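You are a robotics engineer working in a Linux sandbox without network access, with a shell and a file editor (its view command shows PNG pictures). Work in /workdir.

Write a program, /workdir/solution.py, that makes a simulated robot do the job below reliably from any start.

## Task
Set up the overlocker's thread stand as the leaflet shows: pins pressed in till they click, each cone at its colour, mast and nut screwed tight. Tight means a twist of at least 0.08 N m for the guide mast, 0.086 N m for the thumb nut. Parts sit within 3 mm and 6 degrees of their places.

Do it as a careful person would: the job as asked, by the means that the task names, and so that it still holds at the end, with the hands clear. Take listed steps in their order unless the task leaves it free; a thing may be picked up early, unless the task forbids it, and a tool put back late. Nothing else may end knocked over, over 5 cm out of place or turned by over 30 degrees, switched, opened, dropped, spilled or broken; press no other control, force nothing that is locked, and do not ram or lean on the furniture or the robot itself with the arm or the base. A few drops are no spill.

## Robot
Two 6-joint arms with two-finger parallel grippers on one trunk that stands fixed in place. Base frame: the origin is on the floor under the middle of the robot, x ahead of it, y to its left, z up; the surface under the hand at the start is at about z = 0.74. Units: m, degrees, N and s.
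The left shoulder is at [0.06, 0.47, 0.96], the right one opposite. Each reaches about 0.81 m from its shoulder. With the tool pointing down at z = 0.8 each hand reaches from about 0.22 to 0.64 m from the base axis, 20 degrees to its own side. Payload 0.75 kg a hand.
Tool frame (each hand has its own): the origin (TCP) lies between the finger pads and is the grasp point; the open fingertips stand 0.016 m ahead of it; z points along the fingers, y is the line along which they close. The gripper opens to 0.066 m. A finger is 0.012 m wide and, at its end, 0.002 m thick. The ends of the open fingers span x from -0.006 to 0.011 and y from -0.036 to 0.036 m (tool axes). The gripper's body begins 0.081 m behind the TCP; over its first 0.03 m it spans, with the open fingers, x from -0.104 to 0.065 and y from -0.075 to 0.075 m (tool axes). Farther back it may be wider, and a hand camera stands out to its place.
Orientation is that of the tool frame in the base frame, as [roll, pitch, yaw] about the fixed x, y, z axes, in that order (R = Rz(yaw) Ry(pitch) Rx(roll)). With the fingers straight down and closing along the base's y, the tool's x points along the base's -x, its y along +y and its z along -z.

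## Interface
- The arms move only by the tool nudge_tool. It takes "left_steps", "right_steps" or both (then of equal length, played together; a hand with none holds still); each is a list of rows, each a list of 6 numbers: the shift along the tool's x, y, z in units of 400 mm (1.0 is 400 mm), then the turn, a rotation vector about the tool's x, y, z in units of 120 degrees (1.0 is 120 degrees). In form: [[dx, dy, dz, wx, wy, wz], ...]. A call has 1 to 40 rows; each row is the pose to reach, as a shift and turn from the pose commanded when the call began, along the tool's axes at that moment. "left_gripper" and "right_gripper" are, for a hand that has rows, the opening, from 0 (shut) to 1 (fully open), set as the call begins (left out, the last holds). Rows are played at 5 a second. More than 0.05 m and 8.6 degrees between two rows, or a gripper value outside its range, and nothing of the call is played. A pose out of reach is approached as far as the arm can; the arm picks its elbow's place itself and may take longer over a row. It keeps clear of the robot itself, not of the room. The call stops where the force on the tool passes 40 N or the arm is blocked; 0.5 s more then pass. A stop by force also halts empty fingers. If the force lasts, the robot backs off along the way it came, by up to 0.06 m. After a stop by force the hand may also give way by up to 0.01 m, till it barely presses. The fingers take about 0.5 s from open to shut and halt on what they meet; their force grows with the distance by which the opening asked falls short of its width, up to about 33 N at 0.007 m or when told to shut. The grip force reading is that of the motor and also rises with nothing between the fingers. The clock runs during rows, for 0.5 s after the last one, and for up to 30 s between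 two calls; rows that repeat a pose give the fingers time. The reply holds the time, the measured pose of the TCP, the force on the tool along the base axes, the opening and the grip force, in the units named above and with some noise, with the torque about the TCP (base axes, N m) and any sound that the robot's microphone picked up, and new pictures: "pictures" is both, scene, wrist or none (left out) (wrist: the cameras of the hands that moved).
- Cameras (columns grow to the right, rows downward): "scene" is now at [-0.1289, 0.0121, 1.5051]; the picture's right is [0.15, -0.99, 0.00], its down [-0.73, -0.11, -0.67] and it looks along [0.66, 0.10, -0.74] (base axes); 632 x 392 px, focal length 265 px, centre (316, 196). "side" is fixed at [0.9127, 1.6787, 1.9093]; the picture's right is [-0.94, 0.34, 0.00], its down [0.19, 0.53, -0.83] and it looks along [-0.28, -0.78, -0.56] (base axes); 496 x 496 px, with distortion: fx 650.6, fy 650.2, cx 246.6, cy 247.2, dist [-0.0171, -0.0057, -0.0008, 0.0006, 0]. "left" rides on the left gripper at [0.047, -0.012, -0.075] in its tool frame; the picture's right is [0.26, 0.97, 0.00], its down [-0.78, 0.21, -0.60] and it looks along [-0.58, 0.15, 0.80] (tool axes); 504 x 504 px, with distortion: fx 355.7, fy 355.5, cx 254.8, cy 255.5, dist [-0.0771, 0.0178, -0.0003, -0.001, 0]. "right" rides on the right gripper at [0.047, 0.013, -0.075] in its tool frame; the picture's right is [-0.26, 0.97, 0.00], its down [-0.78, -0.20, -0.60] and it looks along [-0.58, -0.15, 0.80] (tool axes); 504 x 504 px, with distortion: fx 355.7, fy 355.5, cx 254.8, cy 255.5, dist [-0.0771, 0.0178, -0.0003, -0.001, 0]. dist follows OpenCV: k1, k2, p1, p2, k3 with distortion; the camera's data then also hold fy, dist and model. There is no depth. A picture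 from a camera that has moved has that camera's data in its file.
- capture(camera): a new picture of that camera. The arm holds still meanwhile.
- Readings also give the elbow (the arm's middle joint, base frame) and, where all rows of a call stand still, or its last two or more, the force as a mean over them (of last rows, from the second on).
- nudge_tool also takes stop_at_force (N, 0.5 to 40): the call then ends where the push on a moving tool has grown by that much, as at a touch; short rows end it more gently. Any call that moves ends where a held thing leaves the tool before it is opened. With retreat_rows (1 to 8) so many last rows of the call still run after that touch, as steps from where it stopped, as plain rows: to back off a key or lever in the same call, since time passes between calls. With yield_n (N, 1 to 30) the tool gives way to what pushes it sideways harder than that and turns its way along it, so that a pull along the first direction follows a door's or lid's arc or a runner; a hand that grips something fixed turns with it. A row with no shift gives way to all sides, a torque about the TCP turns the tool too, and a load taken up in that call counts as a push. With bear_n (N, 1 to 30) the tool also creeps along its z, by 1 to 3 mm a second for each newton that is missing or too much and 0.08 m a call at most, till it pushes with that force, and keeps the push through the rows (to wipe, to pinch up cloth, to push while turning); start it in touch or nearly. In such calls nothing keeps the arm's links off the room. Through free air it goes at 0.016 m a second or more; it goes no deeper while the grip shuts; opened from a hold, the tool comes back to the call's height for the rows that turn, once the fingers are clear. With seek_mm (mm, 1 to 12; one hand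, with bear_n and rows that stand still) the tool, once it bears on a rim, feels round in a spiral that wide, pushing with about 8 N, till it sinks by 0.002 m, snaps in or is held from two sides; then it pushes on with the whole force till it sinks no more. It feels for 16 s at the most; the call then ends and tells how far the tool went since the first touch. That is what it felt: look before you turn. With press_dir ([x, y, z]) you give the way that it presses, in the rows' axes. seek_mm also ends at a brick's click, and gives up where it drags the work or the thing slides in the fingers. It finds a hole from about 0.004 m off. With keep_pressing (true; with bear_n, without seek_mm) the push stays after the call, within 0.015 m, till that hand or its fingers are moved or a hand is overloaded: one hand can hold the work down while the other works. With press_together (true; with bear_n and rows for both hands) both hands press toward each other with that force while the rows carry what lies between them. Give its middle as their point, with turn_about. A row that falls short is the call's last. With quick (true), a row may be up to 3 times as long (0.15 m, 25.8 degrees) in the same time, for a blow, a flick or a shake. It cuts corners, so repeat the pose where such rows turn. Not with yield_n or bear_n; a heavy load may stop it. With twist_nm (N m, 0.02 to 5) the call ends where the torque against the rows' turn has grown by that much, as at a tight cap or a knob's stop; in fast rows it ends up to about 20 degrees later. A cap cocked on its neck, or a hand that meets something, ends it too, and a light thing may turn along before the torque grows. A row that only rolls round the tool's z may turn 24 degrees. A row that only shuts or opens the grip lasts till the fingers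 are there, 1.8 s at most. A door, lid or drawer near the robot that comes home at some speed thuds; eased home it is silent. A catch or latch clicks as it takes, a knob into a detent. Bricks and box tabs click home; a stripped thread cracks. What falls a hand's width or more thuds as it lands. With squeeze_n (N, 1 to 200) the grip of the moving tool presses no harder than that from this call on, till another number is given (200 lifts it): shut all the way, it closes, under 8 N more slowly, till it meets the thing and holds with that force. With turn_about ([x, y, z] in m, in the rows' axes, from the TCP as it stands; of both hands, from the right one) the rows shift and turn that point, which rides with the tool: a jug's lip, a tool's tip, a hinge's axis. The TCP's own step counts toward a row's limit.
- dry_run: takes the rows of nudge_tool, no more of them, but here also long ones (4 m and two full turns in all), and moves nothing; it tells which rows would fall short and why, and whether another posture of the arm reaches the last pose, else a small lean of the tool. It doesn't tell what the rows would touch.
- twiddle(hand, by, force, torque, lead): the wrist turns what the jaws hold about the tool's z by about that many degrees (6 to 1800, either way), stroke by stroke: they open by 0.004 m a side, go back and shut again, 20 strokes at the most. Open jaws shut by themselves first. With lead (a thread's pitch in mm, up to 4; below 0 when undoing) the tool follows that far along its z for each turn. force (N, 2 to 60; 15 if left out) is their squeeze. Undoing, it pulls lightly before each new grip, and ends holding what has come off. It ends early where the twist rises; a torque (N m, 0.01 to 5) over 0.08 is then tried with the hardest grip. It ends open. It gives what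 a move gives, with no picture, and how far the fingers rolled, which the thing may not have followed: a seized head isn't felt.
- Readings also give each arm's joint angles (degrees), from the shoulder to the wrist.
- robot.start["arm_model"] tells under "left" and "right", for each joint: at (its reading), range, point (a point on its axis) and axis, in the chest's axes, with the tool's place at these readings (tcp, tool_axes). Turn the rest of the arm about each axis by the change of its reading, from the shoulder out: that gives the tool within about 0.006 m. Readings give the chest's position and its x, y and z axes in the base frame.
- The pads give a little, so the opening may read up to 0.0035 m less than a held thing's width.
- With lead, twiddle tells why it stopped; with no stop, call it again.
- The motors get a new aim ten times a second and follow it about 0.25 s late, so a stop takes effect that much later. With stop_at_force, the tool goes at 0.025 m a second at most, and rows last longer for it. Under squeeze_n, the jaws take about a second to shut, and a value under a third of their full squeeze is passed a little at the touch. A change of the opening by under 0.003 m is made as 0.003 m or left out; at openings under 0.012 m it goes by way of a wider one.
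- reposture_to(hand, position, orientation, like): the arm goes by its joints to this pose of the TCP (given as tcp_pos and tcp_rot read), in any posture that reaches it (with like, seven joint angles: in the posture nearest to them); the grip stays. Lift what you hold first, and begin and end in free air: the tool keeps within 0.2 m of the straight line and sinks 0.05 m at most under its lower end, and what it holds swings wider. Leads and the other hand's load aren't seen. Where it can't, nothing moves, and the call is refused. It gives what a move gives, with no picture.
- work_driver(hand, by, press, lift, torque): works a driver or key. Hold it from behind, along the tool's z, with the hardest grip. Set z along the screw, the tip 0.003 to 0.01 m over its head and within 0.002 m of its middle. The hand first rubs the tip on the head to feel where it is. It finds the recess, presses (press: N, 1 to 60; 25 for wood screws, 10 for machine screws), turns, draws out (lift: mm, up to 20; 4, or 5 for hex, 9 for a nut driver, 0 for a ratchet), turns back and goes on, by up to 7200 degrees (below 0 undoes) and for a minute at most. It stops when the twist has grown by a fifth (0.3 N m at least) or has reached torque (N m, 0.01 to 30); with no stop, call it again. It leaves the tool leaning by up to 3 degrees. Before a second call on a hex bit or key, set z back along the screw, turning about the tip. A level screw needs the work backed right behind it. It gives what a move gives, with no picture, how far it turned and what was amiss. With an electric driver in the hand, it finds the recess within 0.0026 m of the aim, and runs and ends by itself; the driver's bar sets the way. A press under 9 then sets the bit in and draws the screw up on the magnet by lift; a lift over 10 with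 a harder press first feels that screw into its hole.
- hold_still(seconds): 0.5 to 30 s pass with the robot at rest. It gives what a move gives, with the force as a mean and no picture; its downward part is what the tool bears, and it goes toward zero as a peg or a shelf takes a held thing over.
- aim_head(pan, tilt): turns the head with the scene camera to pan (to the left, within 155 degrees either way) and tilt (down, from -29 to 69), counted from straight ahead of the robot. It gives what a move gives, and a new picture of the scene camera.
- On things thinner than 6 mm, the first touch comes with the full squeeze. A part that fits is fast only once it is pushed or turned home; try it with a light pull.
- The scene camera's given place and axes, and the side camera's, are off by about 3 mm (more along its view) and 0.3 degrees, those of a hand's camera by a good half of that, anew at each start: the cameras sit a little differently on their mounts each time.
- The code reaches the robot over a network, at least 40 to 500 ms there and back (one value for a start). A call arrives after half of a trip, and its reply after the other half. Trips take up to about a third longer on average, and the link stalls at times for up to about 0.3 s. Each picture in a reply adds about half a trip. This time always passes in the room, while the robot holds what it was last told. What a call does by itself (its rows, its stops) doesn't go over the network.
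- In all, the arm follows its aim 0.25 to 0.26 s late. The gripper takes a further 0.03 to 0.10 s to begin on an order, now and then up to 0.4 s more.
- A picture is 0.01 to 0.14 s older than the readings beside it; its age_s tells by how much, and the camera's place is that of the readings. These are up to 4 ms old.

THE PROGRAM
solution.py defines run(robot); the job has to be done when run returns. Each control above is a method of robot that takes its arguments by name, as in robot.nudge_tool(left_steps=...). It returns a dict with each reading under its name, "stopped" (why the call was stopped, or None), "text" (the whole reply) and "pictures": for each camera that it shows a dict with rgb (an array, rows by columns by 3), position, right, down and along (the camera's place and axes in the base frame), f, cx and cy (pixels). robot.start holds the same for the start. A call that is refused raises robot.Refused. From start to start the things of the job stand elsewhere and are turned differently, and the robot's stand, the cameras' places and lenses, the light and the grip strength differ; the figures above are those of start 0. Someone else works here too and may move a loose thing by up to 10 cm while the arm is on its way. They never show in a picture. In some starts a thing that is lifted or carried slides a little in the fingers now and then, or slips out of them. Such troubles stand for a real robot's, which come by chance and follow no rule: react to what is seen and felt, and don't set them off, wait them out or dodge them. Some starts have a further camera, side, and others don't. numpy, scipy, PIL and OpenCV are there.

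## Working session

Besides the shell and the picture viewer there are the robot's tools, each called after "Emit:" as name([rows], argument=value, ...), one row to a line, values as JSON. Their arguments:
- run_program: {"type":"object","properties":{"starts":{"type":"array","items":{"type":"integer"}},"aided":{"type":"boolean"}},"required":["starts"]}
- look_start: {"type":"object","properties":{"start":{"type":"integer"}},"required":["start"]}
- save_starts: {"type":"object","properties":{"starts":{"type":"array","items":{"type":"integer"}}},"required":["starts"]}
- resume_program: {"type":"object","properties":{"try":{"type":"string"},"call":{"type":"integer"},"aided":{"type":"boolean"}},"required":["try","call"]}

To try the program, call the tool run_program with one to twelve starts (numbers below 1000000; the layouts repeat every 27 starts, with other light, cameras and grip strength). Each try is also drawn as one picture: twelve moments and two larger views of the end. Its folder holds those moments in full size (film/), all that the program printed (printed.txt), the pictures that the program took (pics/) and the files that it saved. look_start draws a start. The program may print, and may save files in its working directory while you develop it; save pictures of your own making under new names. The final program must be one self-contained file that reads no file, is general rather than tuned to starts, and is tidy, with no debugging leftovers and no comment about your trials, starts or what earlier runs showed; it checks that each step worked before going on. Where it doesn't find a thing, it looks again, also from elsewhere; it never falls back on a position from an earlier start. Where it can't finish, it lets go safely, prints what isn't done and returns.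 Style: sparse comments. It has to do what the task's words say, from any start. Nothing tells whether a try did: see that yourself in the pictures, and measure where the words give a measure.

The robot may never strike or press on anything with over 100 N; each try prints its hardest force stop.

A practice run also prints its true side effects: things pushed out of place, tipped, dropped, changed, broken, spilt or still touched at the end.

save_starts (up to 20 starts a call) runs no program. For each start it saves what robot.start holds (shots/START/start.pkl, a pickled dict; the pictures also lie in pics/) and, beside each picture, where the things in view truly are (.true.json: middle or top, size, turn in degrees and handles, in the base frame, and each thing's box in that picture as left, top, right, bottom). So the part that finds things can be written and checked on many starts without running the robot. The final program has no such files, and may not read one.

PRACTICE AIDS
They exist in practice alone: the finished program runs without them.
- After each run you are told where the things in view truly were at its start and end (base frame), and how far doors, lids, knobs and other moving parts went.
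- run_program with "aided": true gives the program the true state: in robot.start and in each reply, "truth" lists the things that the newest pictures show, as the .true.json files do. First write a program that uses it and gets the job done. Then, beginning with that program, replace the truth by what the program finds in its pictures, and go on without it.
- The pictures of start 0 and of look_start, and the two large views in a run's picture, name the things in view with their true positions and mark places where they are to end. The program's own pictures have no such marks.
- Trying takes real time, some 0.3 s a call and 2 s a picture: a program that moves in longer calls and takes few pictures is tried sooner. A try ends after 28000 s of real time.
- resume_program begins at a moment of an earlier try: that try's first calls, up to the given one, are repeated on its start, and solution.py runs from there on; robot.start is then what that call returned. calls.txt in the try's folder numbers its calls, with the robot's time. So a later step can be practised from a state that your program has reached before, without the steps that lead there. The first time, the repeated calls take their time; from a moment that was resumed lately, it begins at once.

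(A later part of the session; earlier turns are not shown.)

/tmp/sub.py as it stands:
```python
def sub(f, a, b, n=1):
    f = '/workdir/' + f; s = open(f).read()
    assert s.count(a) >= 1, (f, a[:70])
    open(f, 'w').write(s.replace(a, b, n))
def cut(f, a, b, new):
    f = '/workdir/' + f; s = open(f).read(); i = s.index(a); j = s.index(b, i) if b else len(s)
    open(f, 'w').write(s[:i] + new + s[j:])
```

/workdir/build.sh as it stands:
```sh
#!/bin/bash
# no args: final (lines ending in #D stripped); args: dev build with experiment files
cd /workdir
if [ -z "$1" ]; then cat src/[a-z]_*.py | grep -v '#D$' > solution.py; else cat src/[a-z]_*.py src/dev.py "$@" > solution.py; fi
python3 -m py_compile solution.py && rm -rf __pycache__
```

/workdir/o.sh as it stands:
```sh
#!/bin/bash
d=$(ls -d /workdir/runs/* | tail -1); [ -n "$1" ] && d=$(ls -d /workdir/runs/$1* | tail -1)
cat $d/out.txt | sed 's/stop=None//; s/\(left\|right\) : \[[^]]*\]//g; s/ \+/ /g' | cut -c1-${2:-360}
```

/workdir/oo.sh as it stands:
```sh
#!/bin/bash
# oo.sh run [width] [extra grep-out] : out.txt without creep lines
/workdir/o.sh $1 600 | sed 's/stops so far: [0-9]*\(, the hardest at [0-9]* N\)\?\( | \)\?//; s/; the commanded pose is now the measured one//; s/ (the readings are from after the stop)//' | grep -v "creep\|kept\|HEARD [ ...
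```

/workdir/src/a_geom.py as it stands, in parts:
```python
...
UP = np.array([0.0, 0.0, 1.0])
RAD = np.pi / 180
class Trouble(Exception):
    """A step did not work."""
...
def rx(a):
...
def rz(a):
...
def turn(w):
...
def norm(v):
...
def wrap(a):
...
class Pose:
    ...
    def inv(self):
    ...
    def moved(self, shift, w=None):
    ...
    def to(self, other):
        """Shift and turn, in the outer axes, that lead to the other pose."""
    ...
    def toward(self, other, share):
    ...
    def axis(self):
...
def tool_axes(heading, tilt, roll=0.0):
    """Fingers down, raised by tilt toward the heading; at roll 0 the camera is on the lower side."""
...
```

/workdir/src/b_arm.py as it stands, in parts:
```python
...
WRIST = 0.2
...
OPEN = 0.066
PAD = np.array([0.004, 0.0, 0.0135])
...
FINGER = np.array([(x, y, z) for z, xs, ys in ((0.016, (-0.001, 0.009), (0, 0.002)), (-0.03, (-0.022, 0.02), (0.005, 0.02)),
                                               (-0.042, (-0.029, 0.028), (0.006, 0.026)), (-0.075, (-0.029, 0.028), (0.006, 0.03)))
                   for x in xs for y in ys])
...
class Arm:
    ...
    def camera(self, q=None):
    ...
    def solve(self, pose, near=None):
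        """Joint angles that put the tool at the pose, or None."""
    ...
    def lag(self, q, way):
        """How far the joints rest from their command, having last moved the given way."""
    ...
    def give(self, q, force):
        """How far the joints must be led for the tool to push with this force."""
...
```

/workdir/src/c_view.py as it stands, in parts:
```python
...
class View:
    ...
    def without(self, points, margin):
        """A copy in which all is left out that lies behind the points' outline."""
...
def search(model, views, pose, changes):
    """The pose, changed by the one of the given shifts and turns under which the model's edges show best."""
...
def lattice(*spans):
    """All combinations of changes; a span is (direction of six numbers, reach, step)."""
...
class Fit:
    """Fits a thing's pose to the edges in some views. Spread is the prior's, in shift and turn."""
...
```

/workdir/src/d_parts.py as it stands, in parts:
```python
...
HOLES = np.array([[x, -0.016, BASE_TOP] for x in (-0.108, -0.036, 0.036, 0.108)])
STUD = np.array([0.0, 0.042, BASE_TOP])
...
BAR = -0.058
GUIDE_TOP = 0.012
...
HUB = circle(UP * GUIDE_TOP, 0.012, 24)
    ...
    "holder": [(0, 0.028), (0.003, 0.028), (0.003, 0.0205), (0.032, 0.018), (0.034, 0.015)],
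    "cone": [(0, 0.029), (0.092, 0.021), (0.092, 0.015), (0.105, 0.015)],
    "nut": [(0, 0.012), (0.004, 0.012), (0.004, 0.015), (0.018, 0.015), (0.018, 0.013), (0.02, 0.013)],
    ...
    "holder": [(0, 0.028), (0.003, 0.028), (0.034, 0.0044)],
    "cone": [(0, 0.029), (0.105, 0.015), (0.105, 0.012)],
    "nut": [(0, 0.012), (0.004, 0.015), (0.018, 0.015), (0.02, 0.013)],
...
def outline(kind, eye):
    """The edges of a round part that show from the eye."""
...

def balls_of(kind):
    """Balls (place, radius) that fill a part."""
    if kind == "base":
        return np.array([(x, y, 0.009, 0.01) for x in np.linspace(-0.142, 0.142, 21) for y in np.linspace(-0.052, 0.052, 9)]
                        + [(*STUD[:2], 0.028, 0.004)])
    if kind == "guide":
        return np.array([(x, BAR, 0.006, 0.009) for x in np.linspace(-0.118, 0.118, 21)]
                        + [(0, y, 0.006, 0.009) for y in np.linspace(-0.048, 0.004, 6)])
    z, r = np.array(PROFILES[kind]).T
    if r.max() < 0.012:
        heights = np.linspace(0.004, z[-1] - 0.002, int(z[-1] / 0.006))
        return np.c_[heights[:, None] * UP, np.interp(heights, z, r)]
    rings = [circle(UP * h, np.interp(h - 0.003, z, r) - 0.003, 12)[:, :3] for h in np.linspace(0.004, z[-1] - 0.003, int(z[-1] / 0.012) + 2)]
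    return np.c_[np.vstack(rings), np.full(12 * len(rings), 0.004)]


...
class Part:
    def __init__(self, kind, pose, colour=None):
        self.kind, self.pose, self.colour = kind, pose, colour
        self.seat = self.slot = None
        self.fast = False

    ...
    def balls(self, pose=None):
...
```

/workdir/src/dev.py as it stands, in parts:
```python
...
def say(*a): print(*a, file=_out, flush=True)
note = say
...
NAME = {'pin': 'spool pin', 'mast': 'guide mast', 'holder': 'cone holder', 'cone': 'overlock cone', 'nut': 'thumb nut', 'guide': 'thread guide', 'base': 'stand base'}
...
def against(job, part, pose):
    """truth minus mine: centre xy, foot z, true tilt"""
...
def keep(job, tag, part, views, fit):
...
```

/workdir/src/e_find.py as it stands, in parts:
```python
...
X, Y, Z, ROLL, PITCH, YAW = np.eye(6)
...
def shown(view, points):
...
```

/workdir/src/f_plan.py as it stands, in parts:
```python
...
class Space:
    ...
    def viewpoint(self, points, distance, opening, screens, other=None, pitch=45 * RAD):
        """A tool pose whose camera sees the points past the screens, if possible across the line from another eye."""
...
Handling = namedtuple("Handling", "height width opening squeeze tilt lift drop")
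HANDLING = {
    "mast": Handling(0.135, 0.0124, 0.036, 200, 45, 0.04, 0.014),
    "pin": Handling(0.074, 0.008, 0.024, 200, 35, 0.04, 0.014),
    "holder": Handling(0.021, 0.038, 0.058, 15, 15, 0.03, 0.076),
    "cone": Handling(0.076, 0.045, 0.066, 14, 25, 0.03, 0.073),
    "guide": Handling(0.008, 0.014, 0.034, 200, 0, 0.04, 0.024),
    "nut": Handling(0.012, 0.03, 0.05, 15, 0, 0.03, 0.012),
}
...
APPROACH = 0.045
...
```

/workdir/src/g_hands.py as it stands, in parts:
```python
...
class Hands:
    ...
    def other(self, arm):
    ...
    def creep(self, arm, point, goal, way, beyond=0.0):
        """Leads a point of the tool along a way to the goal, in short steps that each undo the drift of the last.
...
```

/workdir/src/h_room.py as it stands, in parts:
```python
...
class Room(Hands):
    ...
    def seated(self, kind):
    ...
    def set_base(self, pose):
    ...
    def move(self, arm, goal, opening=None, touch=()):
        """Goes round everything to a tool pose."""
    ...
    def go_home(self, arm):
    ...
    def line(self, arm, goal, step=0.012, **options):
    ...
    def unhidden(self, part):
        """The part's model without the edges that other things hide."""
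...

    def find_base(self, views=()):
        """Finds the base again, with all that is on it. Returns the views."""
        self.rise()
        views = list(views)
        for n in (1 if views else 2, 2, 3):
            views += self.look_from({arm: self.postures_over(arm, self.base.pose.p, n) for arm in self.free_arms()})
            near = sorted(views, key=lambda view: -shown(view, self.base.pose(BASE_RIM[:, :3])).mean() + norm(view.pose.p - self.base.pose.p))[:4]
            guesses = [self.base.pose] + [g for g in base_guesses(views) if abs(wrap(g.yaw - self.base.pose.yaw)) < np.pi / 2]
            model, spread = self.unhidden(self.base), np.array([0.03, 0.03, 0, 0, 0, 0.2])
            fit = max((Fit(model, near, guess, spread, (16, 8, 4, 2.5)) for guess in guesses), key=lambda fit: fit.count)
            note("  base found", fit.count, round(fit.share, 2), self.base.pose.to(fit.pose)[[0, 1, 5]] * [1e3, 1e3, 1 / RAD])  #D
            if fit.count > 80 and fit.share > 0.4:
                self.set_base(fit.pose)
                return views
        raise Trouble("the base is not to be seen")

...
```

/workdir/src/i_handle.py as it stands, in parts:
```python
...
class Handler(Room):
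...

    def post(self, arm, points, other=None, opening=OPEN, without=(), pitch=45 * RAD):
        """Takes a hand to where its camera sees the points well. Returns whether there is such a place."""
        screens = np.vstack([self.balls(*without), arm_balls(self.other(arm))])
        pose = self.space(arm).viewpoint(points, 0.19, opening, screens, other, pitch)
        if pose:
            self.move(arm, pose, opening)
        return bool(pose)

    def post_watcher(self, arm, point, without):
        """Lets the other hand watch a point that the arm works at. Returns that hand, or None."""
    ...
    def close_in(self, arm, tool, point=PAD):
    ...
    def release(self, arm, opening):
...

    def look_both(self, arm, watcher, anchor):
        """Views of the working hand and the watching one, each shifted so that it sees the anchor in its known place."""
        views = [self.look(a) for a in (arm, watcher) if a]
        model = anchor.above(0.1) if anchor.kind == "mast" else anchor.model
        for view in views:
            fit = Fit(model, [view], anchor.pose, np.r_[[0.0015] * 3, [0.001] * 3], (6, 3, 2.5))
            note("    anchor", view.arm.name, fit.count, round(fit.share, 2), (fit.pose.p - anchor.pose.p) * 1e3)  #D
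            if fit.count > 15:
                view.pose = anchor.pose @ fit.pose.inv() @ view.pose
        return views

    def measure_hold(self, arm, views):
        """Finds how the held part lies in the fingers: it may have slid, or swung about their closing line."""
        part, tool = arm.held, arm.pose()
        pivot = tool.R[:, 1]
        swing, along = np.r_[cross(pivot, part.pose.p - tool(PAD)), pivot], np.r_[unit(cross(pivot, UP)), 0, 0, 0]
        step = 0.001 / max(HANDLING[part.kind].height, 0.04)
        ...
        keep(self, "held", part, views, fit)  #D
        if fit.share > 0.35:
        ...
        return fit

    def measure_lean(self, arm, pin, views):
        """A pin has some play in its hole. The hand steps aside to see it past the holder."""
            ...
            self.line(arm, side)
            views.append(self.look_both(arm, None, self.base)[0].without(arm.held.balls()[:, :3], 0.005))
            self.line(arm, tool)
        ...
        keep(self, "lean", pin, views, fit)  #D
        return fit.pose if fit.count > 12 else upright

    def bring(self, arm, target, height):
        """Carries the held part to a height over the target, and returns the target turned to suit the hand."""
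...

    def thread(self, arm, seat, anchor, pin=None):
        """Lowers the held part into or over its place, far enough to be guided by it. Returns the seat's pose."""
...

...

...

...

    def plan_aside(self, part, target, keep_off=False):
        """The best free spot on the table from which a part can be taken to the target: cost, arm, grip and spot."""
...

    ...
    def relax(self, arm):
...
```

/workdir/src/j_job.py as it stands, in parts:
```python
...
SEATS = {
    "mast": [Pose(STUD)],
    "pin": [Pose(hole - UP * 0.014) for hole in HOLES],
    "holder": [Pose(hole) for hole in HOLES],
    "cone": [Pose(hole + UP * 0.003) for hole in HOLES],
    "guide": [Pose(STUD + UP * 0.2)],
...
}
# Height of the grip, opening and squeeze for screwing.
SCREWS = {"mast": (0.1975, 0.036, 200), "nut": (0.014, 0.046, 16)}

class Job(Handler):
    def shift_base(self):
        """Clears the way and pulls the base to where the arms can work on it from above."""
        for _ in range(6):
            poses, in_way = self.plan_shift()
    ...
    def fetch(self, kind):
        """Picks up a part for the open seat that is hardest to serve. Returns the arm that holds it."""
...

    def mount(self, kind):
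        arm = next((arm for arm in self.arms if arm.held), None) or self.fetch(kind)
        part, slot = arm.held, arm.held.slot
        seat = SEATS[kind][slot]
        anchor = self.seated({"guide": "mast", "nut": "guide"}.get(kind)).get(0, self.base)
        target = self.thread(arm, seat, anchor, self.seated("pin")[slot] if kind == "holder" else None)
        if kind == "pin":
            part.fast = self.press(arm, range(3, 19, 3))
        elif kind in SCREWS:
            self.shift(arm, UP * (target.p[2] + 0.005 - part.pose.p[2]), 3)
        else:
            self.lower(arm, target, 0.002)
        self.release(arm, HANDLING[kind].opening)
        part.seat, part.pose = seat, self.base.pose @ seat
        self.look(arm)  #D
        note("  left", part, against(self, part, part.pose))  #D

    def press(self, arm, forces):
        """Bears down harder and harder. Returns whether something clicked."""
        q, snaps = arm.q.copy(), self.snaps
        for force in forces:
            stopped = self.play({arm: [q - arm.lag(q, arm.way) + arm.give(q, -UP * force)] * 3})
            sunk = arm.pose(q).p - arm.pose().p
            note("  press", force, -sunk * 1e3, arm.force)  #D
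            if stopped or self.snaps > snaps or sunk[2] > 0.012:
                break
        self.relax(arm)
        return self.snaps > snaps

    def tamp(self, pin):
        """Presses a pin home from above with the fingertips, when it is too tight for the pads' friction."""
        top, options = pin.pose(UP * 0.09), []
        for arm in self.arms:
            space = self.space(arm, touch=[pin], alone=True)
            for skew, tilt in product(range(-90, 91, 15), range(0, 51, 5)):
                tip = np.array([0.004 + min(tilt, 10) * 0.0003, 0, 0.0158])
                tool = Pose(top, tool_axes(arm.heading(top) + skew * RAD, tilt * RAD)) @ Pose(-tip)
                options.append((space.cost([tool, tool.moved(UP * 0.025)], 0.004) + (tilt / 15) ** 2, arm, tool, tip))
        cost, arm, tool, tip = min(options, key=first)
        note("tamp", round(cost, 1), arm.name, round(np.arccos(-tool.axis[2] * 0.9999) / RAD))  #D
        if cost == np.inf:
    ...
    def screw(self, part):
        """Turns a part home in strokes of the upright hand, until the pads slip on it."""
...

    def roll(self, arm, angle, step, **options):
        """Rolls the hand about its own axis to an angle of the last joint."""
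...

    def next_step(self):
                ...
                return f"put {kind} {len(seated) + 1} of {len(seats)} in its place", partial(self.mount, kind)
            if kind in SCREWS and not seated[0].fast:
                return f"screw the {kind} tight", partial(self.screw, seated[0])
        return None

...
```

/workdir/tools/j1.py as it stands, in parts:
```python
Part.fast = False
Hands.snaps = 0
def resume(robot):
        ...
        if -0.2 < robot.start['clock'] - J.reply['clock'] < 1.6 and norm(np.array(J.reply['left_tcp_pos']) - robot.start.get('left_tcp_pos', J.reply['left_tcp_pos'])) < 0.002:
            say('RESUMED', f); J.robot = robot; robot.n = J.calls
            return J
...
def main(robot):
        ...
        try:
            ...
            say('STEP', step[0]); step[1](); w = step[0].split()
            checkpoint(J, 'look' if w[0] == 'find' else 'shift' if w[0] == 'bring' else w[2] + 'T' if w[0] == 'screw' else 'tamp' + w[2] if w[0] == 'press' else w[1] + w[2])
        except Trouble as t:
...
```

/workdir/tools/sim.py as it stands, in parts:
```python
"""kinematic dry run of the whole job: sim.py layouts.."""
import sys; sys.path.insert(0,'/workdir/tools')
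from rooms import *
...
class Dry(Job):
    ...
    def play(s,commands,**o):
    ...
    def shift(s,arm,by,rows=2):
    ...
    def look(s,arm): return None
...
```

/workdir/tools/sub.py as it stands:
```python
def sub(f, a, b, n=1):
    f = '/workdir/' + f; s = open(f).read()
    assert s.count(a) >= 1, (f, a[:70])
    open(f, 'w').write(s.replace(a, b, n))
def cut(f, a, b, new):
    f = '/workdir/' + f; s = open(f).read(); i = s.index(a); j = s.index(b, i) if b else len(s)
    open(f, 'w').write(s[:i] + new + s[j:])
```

```bash
cd /workdir && cat > /tmp/ed.py <<'E'
import sys; sys.path.insert(0,'/workdir/tools')
from sub import *
D='src/d_parts.py'
sub(D,'''[(0, 0.029), (0.092, 0.021), (0.092, 0.015), (0.105, 0.015)]''','''[(0, 0.027), (0.007, 0.0293), (0.095, 0.0205), (0.098, 0.0152), (0.105, 0.0152)]''')
sub(D,'''[(0, 0.029), (0.105, 0.015), (0.105, 0.012)]''','''[(0.007, 0.0293), (0.095, 0.0205), (0.098, 0.0152), (0.105, 0.0152), (0.105, 0.0122)]''')
sub(D,'''def balls_of(kind):''','''# Until the nut clamps it, the guide hangs on the mast with its bar a little down.
DROOP = Pose(UP * 0.0008, rx(6.3 * RAD))


def mast_model(eye):
    edges = outline("mast", eye)
    return "rgb", edges[edges[:, 2] > 0.1]


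def stud_model(eye):
    edges, hub = outline("mast", eye), HUB[HUB[:, 1] > -0.009]
    return "rgb", np.vstack([edges[edges[:, 2] > 0.2145], np.c_[DROOP(hub[:, :3]) + UP * 0.2, hub[:, 3:]]])


def balls_of(kind):''')
sub('src/f_plan.py','''Handling(0.012, 0.03, 0.05, 15, 0, 0.03, 0.012)''','''Handling(0.012, 0.03, 0.05, 200, 40, 0.03, 0.012)''')
H='src/i_handle.py'
cut(H,'    def look_both(','    def measure_hold(','''    def look_both(self, arm, watcher, kind=None):
        """Views of the working hand and the watching one, each shifted so that it sees a part's seat in its known place."""
        views, shares = [self.look(arm)], []
        if watcher:
            side = np.sign(arm.pose().inv()(watcher.camera().p)[1])
            views.append(self.look(watcher).without(arm.pose()((FINGER[:12] + [0, arm.opening / 2, 0]) * [1, side, 1]), 0.001))
        model = {"guide": mast_model, "nut": stud_model}.get(kind)
        pose = self.base.pose @ Pose(STUD) if model else self.base.pose
        for view in views:
            clear = view.without(arm.held.balls()[:, :3], 0.004) if arm.held and kind != "guide" else view
            fit = Fit(model or self.unhidden(self.base), [clear], pose, np.r_[[0.0015] * 3, [0.001] * 3], (6, 3, 2.5))
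            note("    anchor", view.arm.name, fit.count, round(fit.share, 2), (fit.pose.p - pose.p) * 1e3)  #D
            shares.append(fit.share)
            if fit.count > 15 and fit.share > 0.3:
                view.pose = pose @ fit.pose.inv() @ view.pose
        if watcher and max(shares) < 0.25:
            raise Trouble("the base is not where it was")
        return views

''')
sub(H,'self.look_both(arm, None, self.base)[0]','self.look_both(arm, None)[0]')
sub(H,'''        return fit.pose if fit.count > 12 else upright

    def bring''','''        return fit.pose if fit.count > 12 else upright

    def bring''')
cut(H,'    def thread(','    def plan_aside(','''    def thread(self, arm, seat, pin=None):
        """Lowers the held part into or over its place, far enough to be guided by it.

        Returns the seat's pose and the hand that has watched."""
        part, how = arm.held, HANDLING[arm.held.kind]
        target = self.bring(arm, self.base.pose @ seat, how.drop + 0.022)
        entry = target.moved(UP * how.drop)
        watcher = self.post_watcher(arm, entry.p, [part, self.base, *self.seated("guide").values()])

        def over(height):
            self.line(arm, entry.moved(UP * height) @ arm.hold.inv(), 0.008)

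        for attempt in range(8):
            views = self.look_both(arm, watcher, part.kind)
            self.measure_hold(arm, views)
            if part.pose.lean > 4 * RAD:
                over(0.022)
                continue
            if pin:
                entry.p = self.measure_lean(arm, pin, views)(UP * 0.09)
            over(0.01)
            self.measure_hold(arm, self.look_both(arm, watcher, part.kind))
            if part.pose.lean < 2.5 * RAD:
                offset = np.r_[self.rng.normal(0, 0.0003 * (attempt // 2), 2), 0]
                depth = self.creep(arm, arm.hold.p, entry.p + offset, -UP, 0.004)
                note("  try", attempt, (part.pose.p - entry.p) * 1e3, arm.force)  #D
                if 0.0027 < depth < 0.009:
                    return target, watcher
            self.line(arm, arm.pose().moved(UP * (entry.p[2] + 0.022 - part.pose.p[2])), 0.008)
        raise Trouble(f"the {part} won't go into its place")

    def lower(self, arm, target):
        """Lowers the held part to the target."""
        self.line(arm, arm.pose().moved(target.p + UP * 0.009 - arm.held.pose.p), 0.006, learn=False)
        self.creep(arm, arm.hold.p, target.p + UP * 0.001, -UP)
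        note("  down", (arm.held.pose.p - target.p) * 1e3, arm.force)  #D

''')
R='src/h_room.py'
sub(R,'''    def find_base(self''','''    def sitting(self, part, views):
        """The fit of a part on its seat, where it may not be quite home; None if it isn't there."""
        views = [view for view in views if shown(view, part.balls()[:, :3]).mean() > 0.25]
        views, model = sorted(views, key=lambda view: norm(view.pose.p - part.pose.p))[:4], self.unhidden(part)
        if not views:
            return None
        changes = lattice((Z, 0.01, 0.002), (ROLL, 0.045, 0.015), (PITCH, 0.045, 0.015)) + Z * 0.004
        fit = Fit(model, views, search(model, views, part.pose, changes)[0], np.r_[0.002, 0.002, 0.003, [0.03] * 3], (4, 2.5))
        miss = part.pose.to(fit.pose)
        note("  sits", part, fit.count, round(fit.share, 2), miss[:3] * 1e3, miss[3:] / RAD, against(self, part, fit.pose))  #D
        keep(self, "sits", part, views, fit)  #D
        return fit if fit.count > 12 and fit.share > 0.4 and norm(miss[:2]) < 0.005 else None

    def find_base(self''')
J='src/j_job.py'
sub(J,'''[Pose(hole + UP * 0.003) for hole in HOLES]''','''[Pose(hole + UP * 0.0035) for hole in HOLES]''')
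cut(J,'# Height of the grip, opening and squeeze','class Job','''# Height of the grip, width there and opening for screwing.
SCREWS = {"mast": (0.1975, 0.021, 0.036), "nut": (0.015, 0.03, 0.046)}


''')
cut(J,'    def mount(','    def roll(','''    def mount(self, kind):
        arm = next((arm for arm in self.arms if arm.held), None) or self.fetch(kind)
        part, slot = arm.held, arm.held.slot
        seat = SEATS[kind][slot]
        target, watcher = self.thread(arm, seat, self.seated("pin")[slot] if kind == "holder" else None)
        if kind == "pin":
            part.fast = self.press(arm, arm.hold(UP * HANDLING[kind].height), target.p, 21)
        elif kind in SCREWS:
            self.shift(arm, UP * (target.p[2] + 0.005 - part.pose.p[2]), 3)
        else:
            self.lower(arm, target)
        self.release(arm, HANDLING[kind].opening)
        part.seat = seat @ DROOP if kind == "guide" else seat
        part.pose = self.base.pose @ part.seat
        if not self.sitting(part, self.look_both(arm, watcher)):
            note("  NOT SITTING")  #D
        note("  left", part, against(self, part, part.pose))  #D

    def press(self, arm, point, hole, limit):
        """Bears down harder and harder, with a point of the tool steered over the hole. Returns whether something clicked."""
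        tool, snaps, lead = arm.pose(), self.snaps, np.zeros(3)
        for force in np.arange(3, 42, 2.5):
            lead[:2] = np.clip(lead[:2] + 0.7 * (hole - arm.pose()(point))[:2], -0.012, 0.012)
            q = arm.solve(tool.moved(lead), arm.q)
            if q is None or self.play({arm: [q - arm.lag(q, arm.way) + arm.give(q, -UP * force)] * 3}):
                break
            note("  press", force, (arm.pose()(point) - np.r_[hole[:2], tool(point)[2]]) * 1e3, lead[:2] * 1e3, arm.force)  #D
            if self.snaps > snaps or tool.p[2] - arm.pose().p[2] > 0.013 or arm.force[2] > limit:
                break
        self.relax(arm)
        return self.snaps > snaps

    def tamp(self, pin):
        """Presses a pin home from above with the fingertips, when it is too tight for the pads' friction."""
        top, options = pin.pose(UP * 0.09), []
        for arm in self.arms:
            space = self.space(arm, touch=[pin], alone=True)
            for skew, tilt in product(range(-90, 91, 15), range(0, 51, 5)):
                tip = np.array([0.004 + min(tilt, 10) * 0.0003, 0, 0.0158])
                tool = Pose(top, tool_axes(arm.heading(top) + skew * RAD, tilt * RAD)) @ Pose(-tip)
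                options.append((space.cost([tool, tool.moved(UP * 0.025)], 0.004) + (tilt / 15) ** 2, arm, tool, tip))
        cost, arm, tool, tip = min(options, key=first)
        note("tamp", round(cost, 1), arm.name, round(np.arccos(-tool.axis[2] * 0.9999) / RAD))  #D
        if cost == np.inf:
            raise Trouble("the pin is out of reach")
        self.go_home(self.other(arm))
        self.move(arm, tool.moved(UP * 0.025), 0.002)
        fit = self.sitting(pin, self.look_both(arm, self.post_watcher(arm, top - UP * 0.02, [pin])))
        if not fit:
            self.parts.remove(pin)
            raise Trouble("the pin is not in its hole")
        seen = fit.pose(UP * 0.09)
        seen[:2] += 0.3 * (top - seen)[:2]
        self.line(arm, tool.moved(seen - top + UP * 0.012), 0.008)
        self.creep(arm, tip, seen + UP * 0.001, -UP)
        pin.fast = self.press(arm, tip, top, 31) or abs(arm.pose()(tip)[2] - top[2]) < 0.0012
        note("  tamped", (arm.pose()(tip) - top) * 1e3, pin.fast)  #D
        self.line(arm, arm.pose().moved(UP * 0.03))
        if not pin.fast:
            raise Trouble("the pin has not clicked")

    def strokes(self, part, squeeze, step):
        """Turns a part in strokes of the upright hand. Yields the twist at each stop, where the pads slip or the torque has grown."""
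        height, width, opening = SCREWS[part.kind]
        point = part.pose.p + UP * height
        arm = min(self.arms, key=lambda a: norm((point - a.shoulder)[:2]))
        tilt = np.clip((norm((point - arm.shoulder)[:2]) - 0.495) / WRIST, 0, 8 * RAD)
        tool = Pose(point, tool_axes(arm.heading(point), tilt)) @ Pose(-PAD * [0, 1, 1])
        pivot, swing, twist = PAD * [0, 1, 1], 150 * RAD, None
        self.go_home(self.other(arm))
        self.move(arm, tool.moved(UP * 0.022), OPEN, [part])
        for stroke in range(10):
            self.roll(arm, -swing, 24 * RAD, **{arm.name + "_gripper": opening / OPEN})
            miss = arm.pose()(pivot) - point
            if norm(miss[:2]) > 0.002 or not -0.006 < miss[2] < 0.002:
                self.close_in(arm, tool @ Pose(R=rz(-swing)), pivot)
            self.grip(arm, 0, 8, squeeze_n=squeeze)
            there = abs(arm.opening + 0.001 - width) < 0.004
            w0 = arm.opening  #D
            stopped = there and self.roll(arm, swing, step, twist_nm=0.12)
            q5 = round(arm.q[5] / RAD)  #D
            if stopped:
                self.roll(arm, 8 * RAD - arm.side * arm.q[5], 4 * RAD)
                twist = self.reply[arm.name + "_moment"][2]
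            note("  stroke", stroke, miss * 1e3, w0, arm.opening, self.reply[arm.name + "_moment"][2], q5, (arm.pose()(pivot) - point) * 1e3, bool(stopped))  #D
            self.grip(arm, opening, 2)
            self.look(arm)  #D
            note("    ", against(self, part, part.pose), [t["yaw"] for t in self.robot.truth if t["name"] in (NAME[part.kind], "thread guide")])  #D
            if not there or stopped:
                break
        self.line(arm, arm.pose().moved(UP * 0.02))
        self.grip(arm, OPEN, 1)
        if not there:
            self.parts.remove(part)
            raise Trouble(f"the {part} is not on its thread")
        return twist

    def run_down(self, nut):
        """Screws the nut on with so light a grip that the guide can still be turned under it."""
        self.strokes(nut, 7, 10 * RAD)
        nut.snug = True

    def tighten(self, part):
        twist = self.strokes(part, 200 if part.kind == "mast" else 17, 10 * RAD if part.kind == "mast" else 6 * RAD)
        part.fast = twist is not None and twist > 0.14
        if not part.fast:
            raise Trouble(f"the {part} does not get tight")

    def guide_askew(self, guide):
        """Looks how far the guide is turned against the base."""
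        arm = min(self.arms, key=lambda arm: norm(arm.shoulder - guide.pose.p))
        others = [p for p in self.parts if p.kind in ("guide", "nut", "mast")]
        if not self.post(arm, guide.pose([[x, BAR, GUIDE_TOP] for x in (-0.03, 0, 0.03)]), None, OPEN, others, 55 * RAD, 0.24):
            raise Trouble("the guide is not to be seen")
        views, model = [self.look(arm)], self.unhidden(guide)
        guess = search(model, views, self.base.pose @ SEATS["guide"][0], lattice((YAW, np.pi / 2, 0.012), (Z, 0.002, 0.002)))[0]
        fit = Fit(model, views, guess, np.array([0.001, 0.001, 0.001, 0.03, 0.03, 0.05]), (6, 4, 2.5))
        angle = wrap(fit.pose.yaw - self.base.pose.yaw)
        note("  askew", fit.count, round(fit.share, 2), round(angle / RAD, 1), against(self, guide, fit.pose))  #D
        keep(self, "askew", guide, views, fit)  #D
        if fit.share < 0.35:
            raise Trouble("the guide is not to be seen")
        guide.seat = SEATS["guide"][0] @ Pose(R=rz(angle))
        self.set_base(self.base.pose)
        return abs(angle)

    def square(self, guide):
        """The nut takes the guide along as it comes down. The fingers go astride the bar and lead it back over the cones."""
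        target = self.base.pose @ SEATS["guide"][0]
        for _ in range(4):
            if self.guide_askew(guide) < 2 * RAD:
                guide.fast = True
                return
            options = []
            for arm in self.arms:
                space = self.space(arm, touch=[guide], alone=True)
                for x, heading, tilt in product((-0.09, -0.06, -0.03, 0.03, 0.06, 0.09), (0, np.pi), range(-30, 56, 10)):
                    grip = Pose((x, BAR, 0.004), tool_axes(heading, tilt * RAD)) @ Pose(-PAD)
                    poses = [pose @ grip @ Pose(-UP * back) for pose in (guide.pose, target) for back in (APPROACH, 0)]
                    options.append((space.cost(poses, 0.036) + (tilt / 40) ** 2 + 0.06 / abs(x), arm, grip))
            cost, arm, grip = min(options, key=first)
            note("square", round(cost, 1), arm.name, grip(PAD), round(np.arccos(-grip.axis[2] * 0.9999) / RAD))  #D
            if cost == np.inf:
                raise Trouble("the guide is out of reach")
            self.go_home(self.other(arm))
            self.move(arm, guide.pose @ grip @ Pose(-UP * APPROACH), 0.036)
            self.close_in(arm, guide.pose @ grip)
            self.grip(arm, 0.017, 3, squeeze_n=5)
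            for share in (0.5, 1):
                self.line(arm, guide.pose.toward(target, share) @ grip, 0.004, learn=False)
            for _ in range(6):
                miss = (target @ grip)(PAD) - arm.pose()(PAD)
                note("    lead", miss * 1e3, round(miss @ target.R[:, 1] * 1e3, 1), arm.force, arm.opening)  #D
                if abs(miss @ target.R[:, 1]) < 0.0007:
                    break
                self.shift(arm, 0.8 * miss)
            guide.seat, guide.pose = SEATS["guide"][0], target
            self.relax(arm)
            self.release(arm, 0.036)
        raise Trouble("the guide stays askew")

''')
sub(J,'''            if kind in SCREWS and not seated[0].fast:
                return f"screw the {kind} tight", partial(self.screw, seated[0])
''','''            if kind == "nut" and not seated[0].snug:
                return "run the nut down", partial(self.run_down, seated[0])
            if kind == "nut" and not self.seated("guide")[0].fast:
                return "square the guide", partial(self.square, self.seated("guide")[0])
            if kind in SCREWS and not seated[0].fast:
                return f"screw the {kind} tight", partial(self.tighten, seated[0])
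''')
sub(D,'self.fast = False','self.snug = self.fast = False')
sub(H,'''without=(), pitch=45 * RAD):
        """Takes a hand''','''without=(), pitch=45 * RAD, distance=0.19):
        """Takes a hand''')
sub(H,'viewpoint(points, 0.19,','viewpoint(points, distance,')
sub('tools/j1.py','Part.fast = False','Part.fast = Part.snug = False')
sub('tools/j1.py',"'tamp' + w[2] if w[0] == 'press' else","'tamp' + w[2] if w[0] == 'press' else w[0] if w[0] in ('run', 'square', 'check') else")
sub('tools/j1.py',"            say('RESUMED', f);","            for p in J.seated('guide').values():\n                if not J.seated('nut'): p.seat = SEATS['guide'][0] @ DROOP\n            J.set_base(J.base.pose); say('RESUMED', f);")
E
python3 /tmp/ed.py && ./build.sh tools/j1.py && grep -n "def unhidden" -A10 src/h_room.py
```

```text
137:    def unhidden(self, part):
138-        """The part's model without the edges that other things hide."""
139-        balls = placed(part.pose.inv(), self.balls(part, *[arm.held for arm in self.arms]))
140-
141-        def model(eye):
142-            kind, edges = part.model(eye)
143-            return kind, edges[~hidden(eye, edges[:, :3], balls)]
144-        return model
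145-
146-    def sitting(self, part, views):
147-        """The fit of a part on its seat, where it may not be quite home; None if it isn't there."""
```

Emit:
resume_program(try="039_start13", call=741, aided=true)

```text
start 13: the program ran to its end; ended at 1742 s after 138 calls; force stops 0; side effects: cone knob is still touched; picture: runs/040_start13/film.png
truly, at the start (base frame, m): stand base middle [0.524, -0.017, 0.756], turned -158.0 degrees; cone holder middle [0.331, 0.265, 0.757], turned -47.0 degrees; overlock cone middle [0.729, -0.409, 0.792], turned 77.0 degrees; cone holder middle [0.304, 0.168, 0.757], turned 82.0 degrees; overlock cone middle [0.431, -0.199, 0.792], turned -82.0 degrees; cone holder middle [0.288, -0.022, 0.757], turned 10.0 degrees; overlock cone middle [0.532, -0.451, 0.792], turned 95.0 degrees; cone holder middle [0.394, -0.333, 0.757], turned -152.0 degrees; overlock cone middle [0.595, -0.248, 0.792], turned 12.0 degrees; thread guide middle [0.446, 0.252, 0.758], turned -96.0 degrees; spool pin middle [0.556, 0.323, 0.791], turned -90.0 degrees; spool pin middle [0.555, 0.283, 0.791], turned -90.0 degrees; spool pin middle [0.555, 0.243, 0.791], turned -90.0 degrees; spool pin middle [0.555, 0.203, 0.791], turned -90.0 degrees; guide mast middle [0.554, 0.155, 0.858], turned -90.0 degrees; thumb nut middle [0.316, -0.28, 0.75], turned 122.0 degrees
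truly, at the end (base frame, m): stand base middle [0.407, -0.048, 0.756], turned -177.0 degrees; cone holder middle [0.442, -0.031, 0.775], turned 124.0 degrees; overlock cone middle [0.513, -0.025, 0.814], turned 135.0 degrees; cone holder middle [0.513, -0.026, 0.775], turned -73.0 degrees; overlock cone middle [0.441, -0.032, 0.814], turned 126.0 degrees; cone holder middle [0.299, -0.039, 0.775], turned -11.0 degrees; overlock cone middle [0.37, -0.037, 0.814], turned 75.0 degrees; cone holder middle [0.37, -0.035, 0.775], turned 16.0 degrees; overlock cone middle [0.3, -0.039, 0.814], turned 40.0 degrees; thread guide middle [0.408, -0.064, 0.964], turned -178.0 degrees; spool pin middle [0.298, -0.038, 0.789], turned -160.0 degrees; spool pin middle [0.37, -0.034, 0.789], turned 166.0 degrees; spool pin middle [0.442, -0.03, 0.789], turned -129.0 degrees; spool pin middle [0.514, -0.026, 0.789], turned -135.0 degrees; guide mast middle [0.409, -0.09, 0.87], turned -96.0 degrees; thumb nut middle [0.409, -0.09, 0.98], turned 50.0 degrees
EXC
```

```bash
cd /workdir; ./oo.sh 040_start13 190
```

```text
RESUMED /workdir/runs/039_start13/ck_guide1.pkl
STEP put nut 1 of 1 in its place
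fetch nut 0 [1.2] 1445.6
pick nut right tilt 35 (56, (0.85), ([ 1.31, -0.64, 0.35]), 'T:-0.2,0.5,z-0.3,tilt0/0.0')
 gripped 0.0288 33.2 [-0.53 0.24 0.39]
 anchor right 17 0.59 [0.21 0.05 0.06]
 anchor left 22 0.79 [ 0.12 -0.13 0.06]
 held 53 0.6 [-0.15 1.69 -0.28] [1.25 0. 0. ] T:0.2,-1.4,z-0.4,tilt1/2.0
 anchor right 19 0.66 [0.08 0.01 0.07]
 anchor left 19 0.68 [ 0.2 -0.17 0.19]
 held 58 0.67 [0.01 0.18 0.01] [0.62 0.26 0. ] T:0.8,-1.7,z-0.3,tilt1/1.1
 try 0 [-0.18 1.32 -5.91] [-1.9 0.2 7.2]
 anchor right 14 1.0 [-0.07 0.05 -0.04]
 anchor left 0 0.0 [0. 0. 0.]
 sits nut 91 0.69 [0.11 0.24 5.72] [-0.34 0.06 0. ] T:-0.3,-0.4,z0.3,tilt0/0.3
 left nut T:-0.2,-0.1,z6.0,tilt0/0.0
CHECKPOINT nut1 774 1501.9
STEP run the nut down
 stroke 0 [-0.5 -0.17 19.62] 0.0291 0.029 0.02 149 [ 0.11 0.22 -4.2 ] False
 T:-0.2,-0.1,z5.0,tilt0/0.0 [-177.0, 88.0]
 stroke 1 [-1.3 -0.81 -4.52] 0.029 0.029 0.03 150 [ 0.22 -0.1 -5.44] False
 T:-0.2,-0.1,z4.0,tilt0/0.0 [-177.0, 148.0]
 stroke 2 [-1.05 -0.53 -6.71] 0.0294 0.029 0.06 149 [ 0.13 0.18 -5. ] False
 T:-0.2,-0.1,z4.0,tilt0/0.0 [-177.0, -152.0]
 stroke 3 [-1.19 0.04 -5.25] 0.029 0.029 0.06 150 [ 0.01 0.12 -6.52] False
 T:-0.2,-0.1,z3.0,tilt0/0.0 [-177.0, -92.0]
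 stroke 4 [-1.07 0.34 -6.68] 0.0294 0.029 0.0 150 [ 0.19 0.26 -3.34] False
 T:-0.2,-0.1,z2.0,tilt0/0.0 [173.0, -33.0]
 stroke 5 [ 0.5 -0.78 -4.5 ] 0.0291 0.029 0.07 149 [ 0.03 -0.04 -6.39] False
 T:-0.2,-0.1,z1.0,tilt0/0.0 [158.0, 27.0]
 stroke 6 [-0.18 -0.61 -6.53] 0.0294 0.029 0.04 150 [-0.07 0.15 -4.45] False
 T:-0.2,-0.1,z0.0,tilt0/0.0 [156.0, 87.0]
 HEARD 844 stopped in row 14 (right hand): the torque grew by the amount asked
 stroke 7 [-0.54 0.08 -6.41] 0.0294 0.029 0.02 -34 [-0.89 -3.08 -3.36] True
 T:-0.2,-0.1,z0.0,tilt0/0.0 [156.0, 24.0]
CHECKPOINT run 849 1683.6
STEP square the guide
 askew 124 1.0 -26.8 T:0.4,-0.1,z-0.6,tilt0/0.2 yaw-27
square 2.7 left [ 0.09 -0.06 0. ] 40
 lead [-1.68 -0.53 -1.43] 0.4 [-2.8 17.2 -2.7] 0.017
 askew 114 0.99 -0.9 T:0.7,-0.6,z0.1,tilt0/0.6 yaw-1
CHECKPOINT square 867 1718.7
STEP screw the nut tight
Traceback (most recent call last):
 File "solution.py", line 1952, in run
 try: main(robot)
 ~~~~^^^^^^^
 File "solution.py", line 2017, in main
 say('STEP', step[0]); step[1](); w = step[0].split()
 ~~~~~~~^^
 File "solution.py", line 1788, in tighten
 twist = self.strokes(part, 200 if part.kind == "mast" else 17, 10 * RAD if part.kind == "mast" else 6 * RAD)
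 File "solution.py", line 1764, in strokes
 stopped = there and self.roll(arm, swing, step, twist_nm=0.12)
 ~~~~~~~~~^^^^^^^^^^^^^^^^^^^^^^^^^^^^^^^^^
 File "solution.py", line 1850, in roll
 return self.send({arm: [arm.aim @ Pose(R=rz(by * min(k / n, 1))) for k in range(1, n + 2)]}, **options)
 ~~~~~~~~~^^^^^^^^^^^^^^^^^^^^^^^^^^^^^^^^^^^^^^^^^^^^^^^^^^^^^^^^^^^^^^^^^^^^^^^^^^^^^^^^^^^^^^^
 File "solution.py", line 1032, in send
 self.take(self.robot.nudge_tool(**{arm.name + "_steps": arm.steps(p) for arm, p in poses.items()}, **options))
 ~~~~~~~~~~~~~~~~~~~~~^^^^^^^^^^^^^^^^^^^^^^^^^^^^^^^^^^^^^^^^^^^^^^^^^^^^^^^^^^^^^^^^^^^^^^^^^^^^^^
 File "solution.py", line 1915, in g
 r = f(**kw); s.n += 1
Refused: the rows must be a list of 1 to 40 entries
```

```bash
cd /workdir && ./oo.sh 039_start13 190 anchor | awk '/STEP screw the mast/{p=1} /STEP put pin 1/{p=0} p'; tail -12 runs/040_start13/calls.txt | cut -c1-220; sed -n '838,850p' runs/040_start13/calls.txt | cut -c1-200; cat runs/040_start13/printed.txt
```

```text
STEP screw the mast tight
 stroke 0 [ 1.59 0.8 21.97] 0.021 0.021 0.05 150 [ 0.43 -0.05 -4.44] False
 T:-0.2,-0.1,z3.0,tilt0/0.0 [-96.0, -71.0]
 stroke 1 [-1.34 -0.41 -6.85] 0.021 0.021 0.09 149 [ 0.49 0.38 -4.73] False
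 T:-0.2,-0.1,z2.0,tilt0/0.0 [-96.0, -14.0]
 stroke 2 [ 0.47 -0.87 -5.25] 0.0208 0.0208 0.05 150 [ 0.67 0.09 -6.5 ] False
 T:-0.2,-0.1,z2.0,tilt0/0.0 [-96.0, 42.0]
 stroke 3 [ 0.41 -0.45 -7.38] 0.021 0.021 0.02 150 [ 0.14 0.25 -3.2 ] False
 T:-0.2,-0.1,z1.0,tilt0/0.0 [-96.0, 102.0]
 HEARD 210 stopped in row 23 (right hand): the torque grew by the amount asked
 stroke 4 [-1.47 0.37 -4.01] 0.0211 0.0211 0.32 66 [ 1.07 -0.53 -4.3 ] True
 T:-0.2,-0.1,z0.0,tilt0/0.0 [-96.0, -122.0]
CHECKPOINT mastT 215 461.8
867 1718.9 s capture
868 1723.8 s nudge_tool
869 1726.5 s nudge_tool
870 1729.3 s nudge_tool
871 1730.9 s nudge_tool
872 1732.8 s nudge_tool
873 1733.9 s nudge_tool
874 1735.0 s nudge_tool
875 1736.0 s nudge_tool
876 1737.1 s nudge_tool
877 1738.2 s nudge_tool
878 1741.3 s nudge_tool
838 1663.3 s nudge_tool
839 1664.4 s nudge_tool
840 1665.6 s nudge_tool
841 1666.7 s nudge_tool
842 1667.8 s nudge_tool
843 1671.1 s nudge_tool
844 1677.4 s nudge_tool
845 1679.2 s nudge_tool
846 1680.5 s nudge_tool
847 1680.7 s capture
848 1682.5 s nudge_tool
849 1683.6 s nudge_tool
850 1685.7 s nudge_tool
EXC
```

```bash
cd /workdir && cat > /tmp/ed.py <<'E'
import sys; sys.path.insert(0,'/workdir/tools')
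from sub import *
J='src/j_job.py'
cut(J,'# Height of the grip, width there','class Job','''# Height of the grip, width there, opening and squeeze for screwing.
SCREWS = {"mast": (0.1975, 0.021, 0.036, 60), "nut": (0.015, 0.03, 0.046, 13)}
TWIST = 0.12
# How much the guide's droop lessens while the nut comes down on it by one turn.
DROOP_PER_TURN = 2.6 * RAD


''')
cut(J,'    def strokes(','    def roll(','''    def screw(self, part, angle):
        """Turns a part in strokes of the upright hand. It is fast once the twist has stopped two strokes running."""
        height, width, opening, squeeze = SCREWS[part.kind]
        point = part.pose.p + UP * height
        arm = min(self.arms, key=lambda a: norm((point - a.shoulder)[:2]))
        tilt = np.clip((norm((point - arm.shoulder)[:2]) - 0.495) / WRIST, 0, 8 * RAD)
        tool = Pose(point, tool_axes(arm.heading(point), tilt)) @ Pose(-PAD * [0, 1, 1])
        pivot, stops, there = PAD * [0, 1, 1], 0, True
        self.go_home(self.other(arm))
        self.move(arm, tool.moved(UP * 0.022), OPEN, [part])
        while there and stops < 2 and (abs(angle) > RAD or stops):
            swing = 24 * RAD if stops else np.clip(angle / 2, -150 * RAD, 150 * RAD)
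            self.roll(arm, -swing, 24 * RAD, **{arm.name + "_gripper": opening / OPEN})
            miss = arm.pose()(pivot) - point
            if norm(miss[:2]) > 0.002 or not -0.006 < miss[2] < 0.002:
                self.close_in(arm, tool @ Pose(R=rz(-swing)), pivot)
            self.grip(arm, 0, 7, squeeze_n=squeeze if swing > 0 else 200)
            there = abs(arm.opening + 0.001 - width) < 0.004
            if there:
                stopped = self.roll(arm, swing, (4 if stops else 10) * RAD, **({"twist_nm": TWIST} if swing > 0 else {}))
                stops = stops + 1 if "torque grew" in self.reply["text"] else 0
                squeeze += 5 * (stopped and not stops)
                angle = max(angle - 2 * swing, 0)
            note("  stroke", round(swing / RAD), miss * 1e3, arm.opening, self.reply[arm.name + "_moment"][2], round(-arm.side * arm.q[5] / RAD), (arm.pose()(pivot) - point) * 1e3, stops)  #D
            self.grip(arm, opening, 2)
            self.look(arm)  #D
            note("    ", against(self, part, part.pose), [(t["name"][-4:], t["yaw"], t["tilt"]) for t in self.robot.truth if t["name"] in ("guide mast", "thumb nut", "thread guide")])  #D
        part.fast = stops == 2
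        self.line(arm, arm.pose().moved(UP * 0.02))
        self.grip(arm, OPEN, 1)
        if not there:
            self.parts.remove(part)
            raise Trouble(f"the {part} is not on its thread")

    def tighten(self, part):
        self.screw(part, 16 * np.pi)
        if not part.fast:
            raise Trouble(f"the {part} does not get tight")

    def sight_guide(self, guide):
        """Looks how far the guide is turned against the base, and how far it droops."""
        points, seat = guide.pose([[x, BAR, GUIDE_TOP] for x in (-0.03, 0, 0.03)]), SEATS["guide"][0]
        others = [p for p in self.parts if p.kind in ("guide", "nut", "mast")]
        for arm in sorted(self.arms, key=lambda arm: norm(arm.shoulder - guide.pose.p)):
            self.go_home(self.other(arm))
            if self.post(arm, points, None, OPEN, others, 55 * RAD, 0.24):
                views, model = [self.look(arm)], self.unhidden(guide)
                starts = [self.base.pose @ seat @ Pose().toward(DROOP, share) for share in (0, 0.33, 0.67, 1)]
                guess = max((search(model, views, pose, lattice((YAW, np.pi, 0.012))) for pose in starts), key=lambda found: found[1])[0]
                fit = Fit(model, views, guess, np.array([0.0005, 0.0005, 0.0005, 0.03, 0.03, 0.05]), (6, 4, 2.5))
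                angle = wrap(fit.pose.yaw - self.base.pose.yaw)
                note("  askew", fit.count, round(fit.share, 2), round(angle / RAD, 1), fit.doubt[3:] / RAD, against(self, guide, fit.pose))  #D
                keep(self, "askew", guide, views, fit)  #D
                if fit.share > 0.5:
                    guide.seat = Pose(seat.p, self.base.pose.R.T @ fit.pose.R)
                    self.set_base(self.base.pose)
                    return abs(angle), fit.pose.lean
        raise Trouble("the guide is not to be seen")

    def square(self, guide, nut):
        """The nut takes the guide along as it comes down on it, so the guide is set straight just before it is clamped."""
        for _ in range(12):
            askew, droop = self.sight_guide(guide)
            if droop > 2.2 * RAD:
                self.screw(nut, 2 * np.pi * (min(droop, DROOP.lean) / DROOP_PER_TURN - 0.5))
            elif askew < (3.5 if nut.fast else 2) * RAD:
                guide.fast = True
                return
            elif nut.fast:
                self.screw(nut, -150 * RAD)
            else:
                self.swing_guide(guide)
        raise Trouble("the guide stays askew")

    def swing_guide(self, guide):
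        """The fingers go astride the guide's bar and lead it over the cones."""
        target, options = self.base.pose @ SEATS["guide"][0] @ Pose(R=rz(0.5 * RAD)), []
        angle = wrap(target.yaw - guide.pose.yaw)
        poses = [guide.pose.moved(0, UP * a) for a in np.linspace(0, np.clip(angle, -0.8, 0.8), 4)]
        for arm in self.arms:
            space = self.space(arm, touch=[guide], alone=True)
            for x, heading, tilt in product((-0.09, -0.06, -0.03, 0.03, 0.06, 0.09), (0, np.pi), range(-30, 56, 10)):
                grip = Pose((x, BAR, 0.004), tool_axes(heading, tilt * RAD)) @ Pose(-PAD)
                tools = [pose @ grip @ Pose(-UP * back) for pose in poses[::3] for back in (APPROACH, 0)]
                options.append((space.cost(tools, 0.036) + (tilt / 40) ** 2 + 0.06 / abs(x), arm, grip))
        cost, arm, grip = min(options, key=first)
        note("swing", round(cost, 1), arm.name, grip(PAD), round(np.arccos(-grip.axis[2] * 0.9999) / RAD))  #D
        if cost == np.inf:
            raise Trouble("the guide is out of reach")
        self.go_home(self.other(arm))
        self.move(arm, guide.pose @ grip @ Pose(-UP * APPROACH), 0.036)
        self.close_in(arm, guide.pose @ grip)
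        self.grip(arm, 0.017, 3, squeeze_n=5)
        for pose in poses[1:]:
            self.line(arm, pose @ grip, 0.004, learn=False)
        for _ in range(6):
            miss = (pose @ grip)(PAD) - arm.pose()(PAD)
            note("    lead", miss * 1e3, round(miss @ pose.R[:, 1] * 1e3, 1), arm.force, arm.opening)  #D
            if abs(miss @ pose.R[:, 1]) < 0.0007:
                break
            self.shift(arm, 0.8 * miss)
        guide.seat, guide.pose = self.base.pose.inv() @ pose, pose
        self.relax(arm)
        self.release(arm, 0.036)

    def inspect(self):
        """A last look at the whole stand. What is amiss becomes an open step again."""
        guide = self.seated("guide")[0]
        guide.fast = self.sight_guide(guide)[0] < 3.5 * RAD
        self.checked = guide.fast

''')
cut(J,'''            if kind == "nut" and not seated[0].snug:''','''            if kind in SCREWS and not seated[0].fast''','''            if kind == "nut" and not self.seated("guide")[0].fast:
                return "set the guide straight", partial(self.square, self.seated("guide")[0], seated[0])
''')
sub(J,'''        return None

    def recover''','''        return None if self.checked else ("check the stand", self.inspect)

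    def recover''')
sub(J,'''class Job(Handler):
''','''class Job(Handler):
    checked = False

''')
sub('src/d_parts.py','self.snug = self.fast = False','self.fast = False')
sub('tools/j1.py',"('run', 'square', 'check')","('set', 'check')")
E
python3 /tmp/ed.py && ./build.sh tools/j1.py
```

```text
(no output)
```

Emit:
resume_program(try="039_start13", call=741, aided=true)

```text
start 13: the program ran to its end; ended at 1903 s after 235 calls; force stops 0; side effects: none; picture: runs/041_start13/film.png
truly, at the start (base frame, m): stand base middle [0.524, -0.017, 0.756], turned -158.0 degrees; cone holder middle [0.331, 0.265, 0.757], turned -47.0 degrees; overlock cone middle [0.729, -0.409, 0.792], turned 77.0 degrees; cone holder middle [0.304, 0.168, 0.757], turned 82.0 degrees; overlock cone middle [0.431, -0.199, 0.792], turned -82.0 degrees; cone holder middle [0.288, -0.022, 0.757], turned 10.0 degrees; overlock cone middle [0.532, -0.451, 0.792], turned 95.0 degrees; cone holder middle [0.394, -0.333, 0.757], turned -152.0 degrees; overlock cone middle [0.595, -0.248, 0.792], turned 12.0 degrees; thread guide middle [0.446, 0.252, 0.758], turned -96.0 degrees; spool pin middle [0.556, 0.323, 0.791], turned -90.0 degrees; spool pin middle [0.555, 0.283, 0.791], turned -90.0 degrees; spool pin middle [0.555, 0.243, 0.791], turned -90.0 degrees; spool pin middle [0.555, 0.203, 0.791], turned -90.0 degrees; guide mast middle [0.554, 0.155, 0.858], turned -90.0 degrees; thumb nut middle [0.316, -0.28, 0.75], turned 122.0 degrees
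truly, at the end (base frame, m): stand base middle [0.407, -0.048, 0.756], turned -177.0 degrees; cone holder middle [0.442, -0.031, 0.775], turned 124.0 degrees; overlock cone middle [0.516, -0.027, 0.814], turned 138.0 degrees; cone holder middle [0.514, -0.027, 0.775], turned -71.0 degrees; overlock cone middle [0.441, -0.032, 0.814], turned 126.0 degrees; cone holder middle [0.299, -0.039, 0.775], turned -11.0 degrees; overlock cone middle [0.371, -0.037, 0.814], turned 75.0 degrees; cone holder middle [0.37, -0.035, 0.775], turned 16.0 degrees; overlock cone middle [0.3, -0.039, 0.814], turned 40.0 degrees; thread guide middle [0.422, -0.067, 0.964], turned 152.0 degrees; guide mast middle [0.409, -0.09, 0.87], turned -122.0 degrees; thumb nut middle [0.409, -0.09, 0.98], turned 78.0 degrees
```

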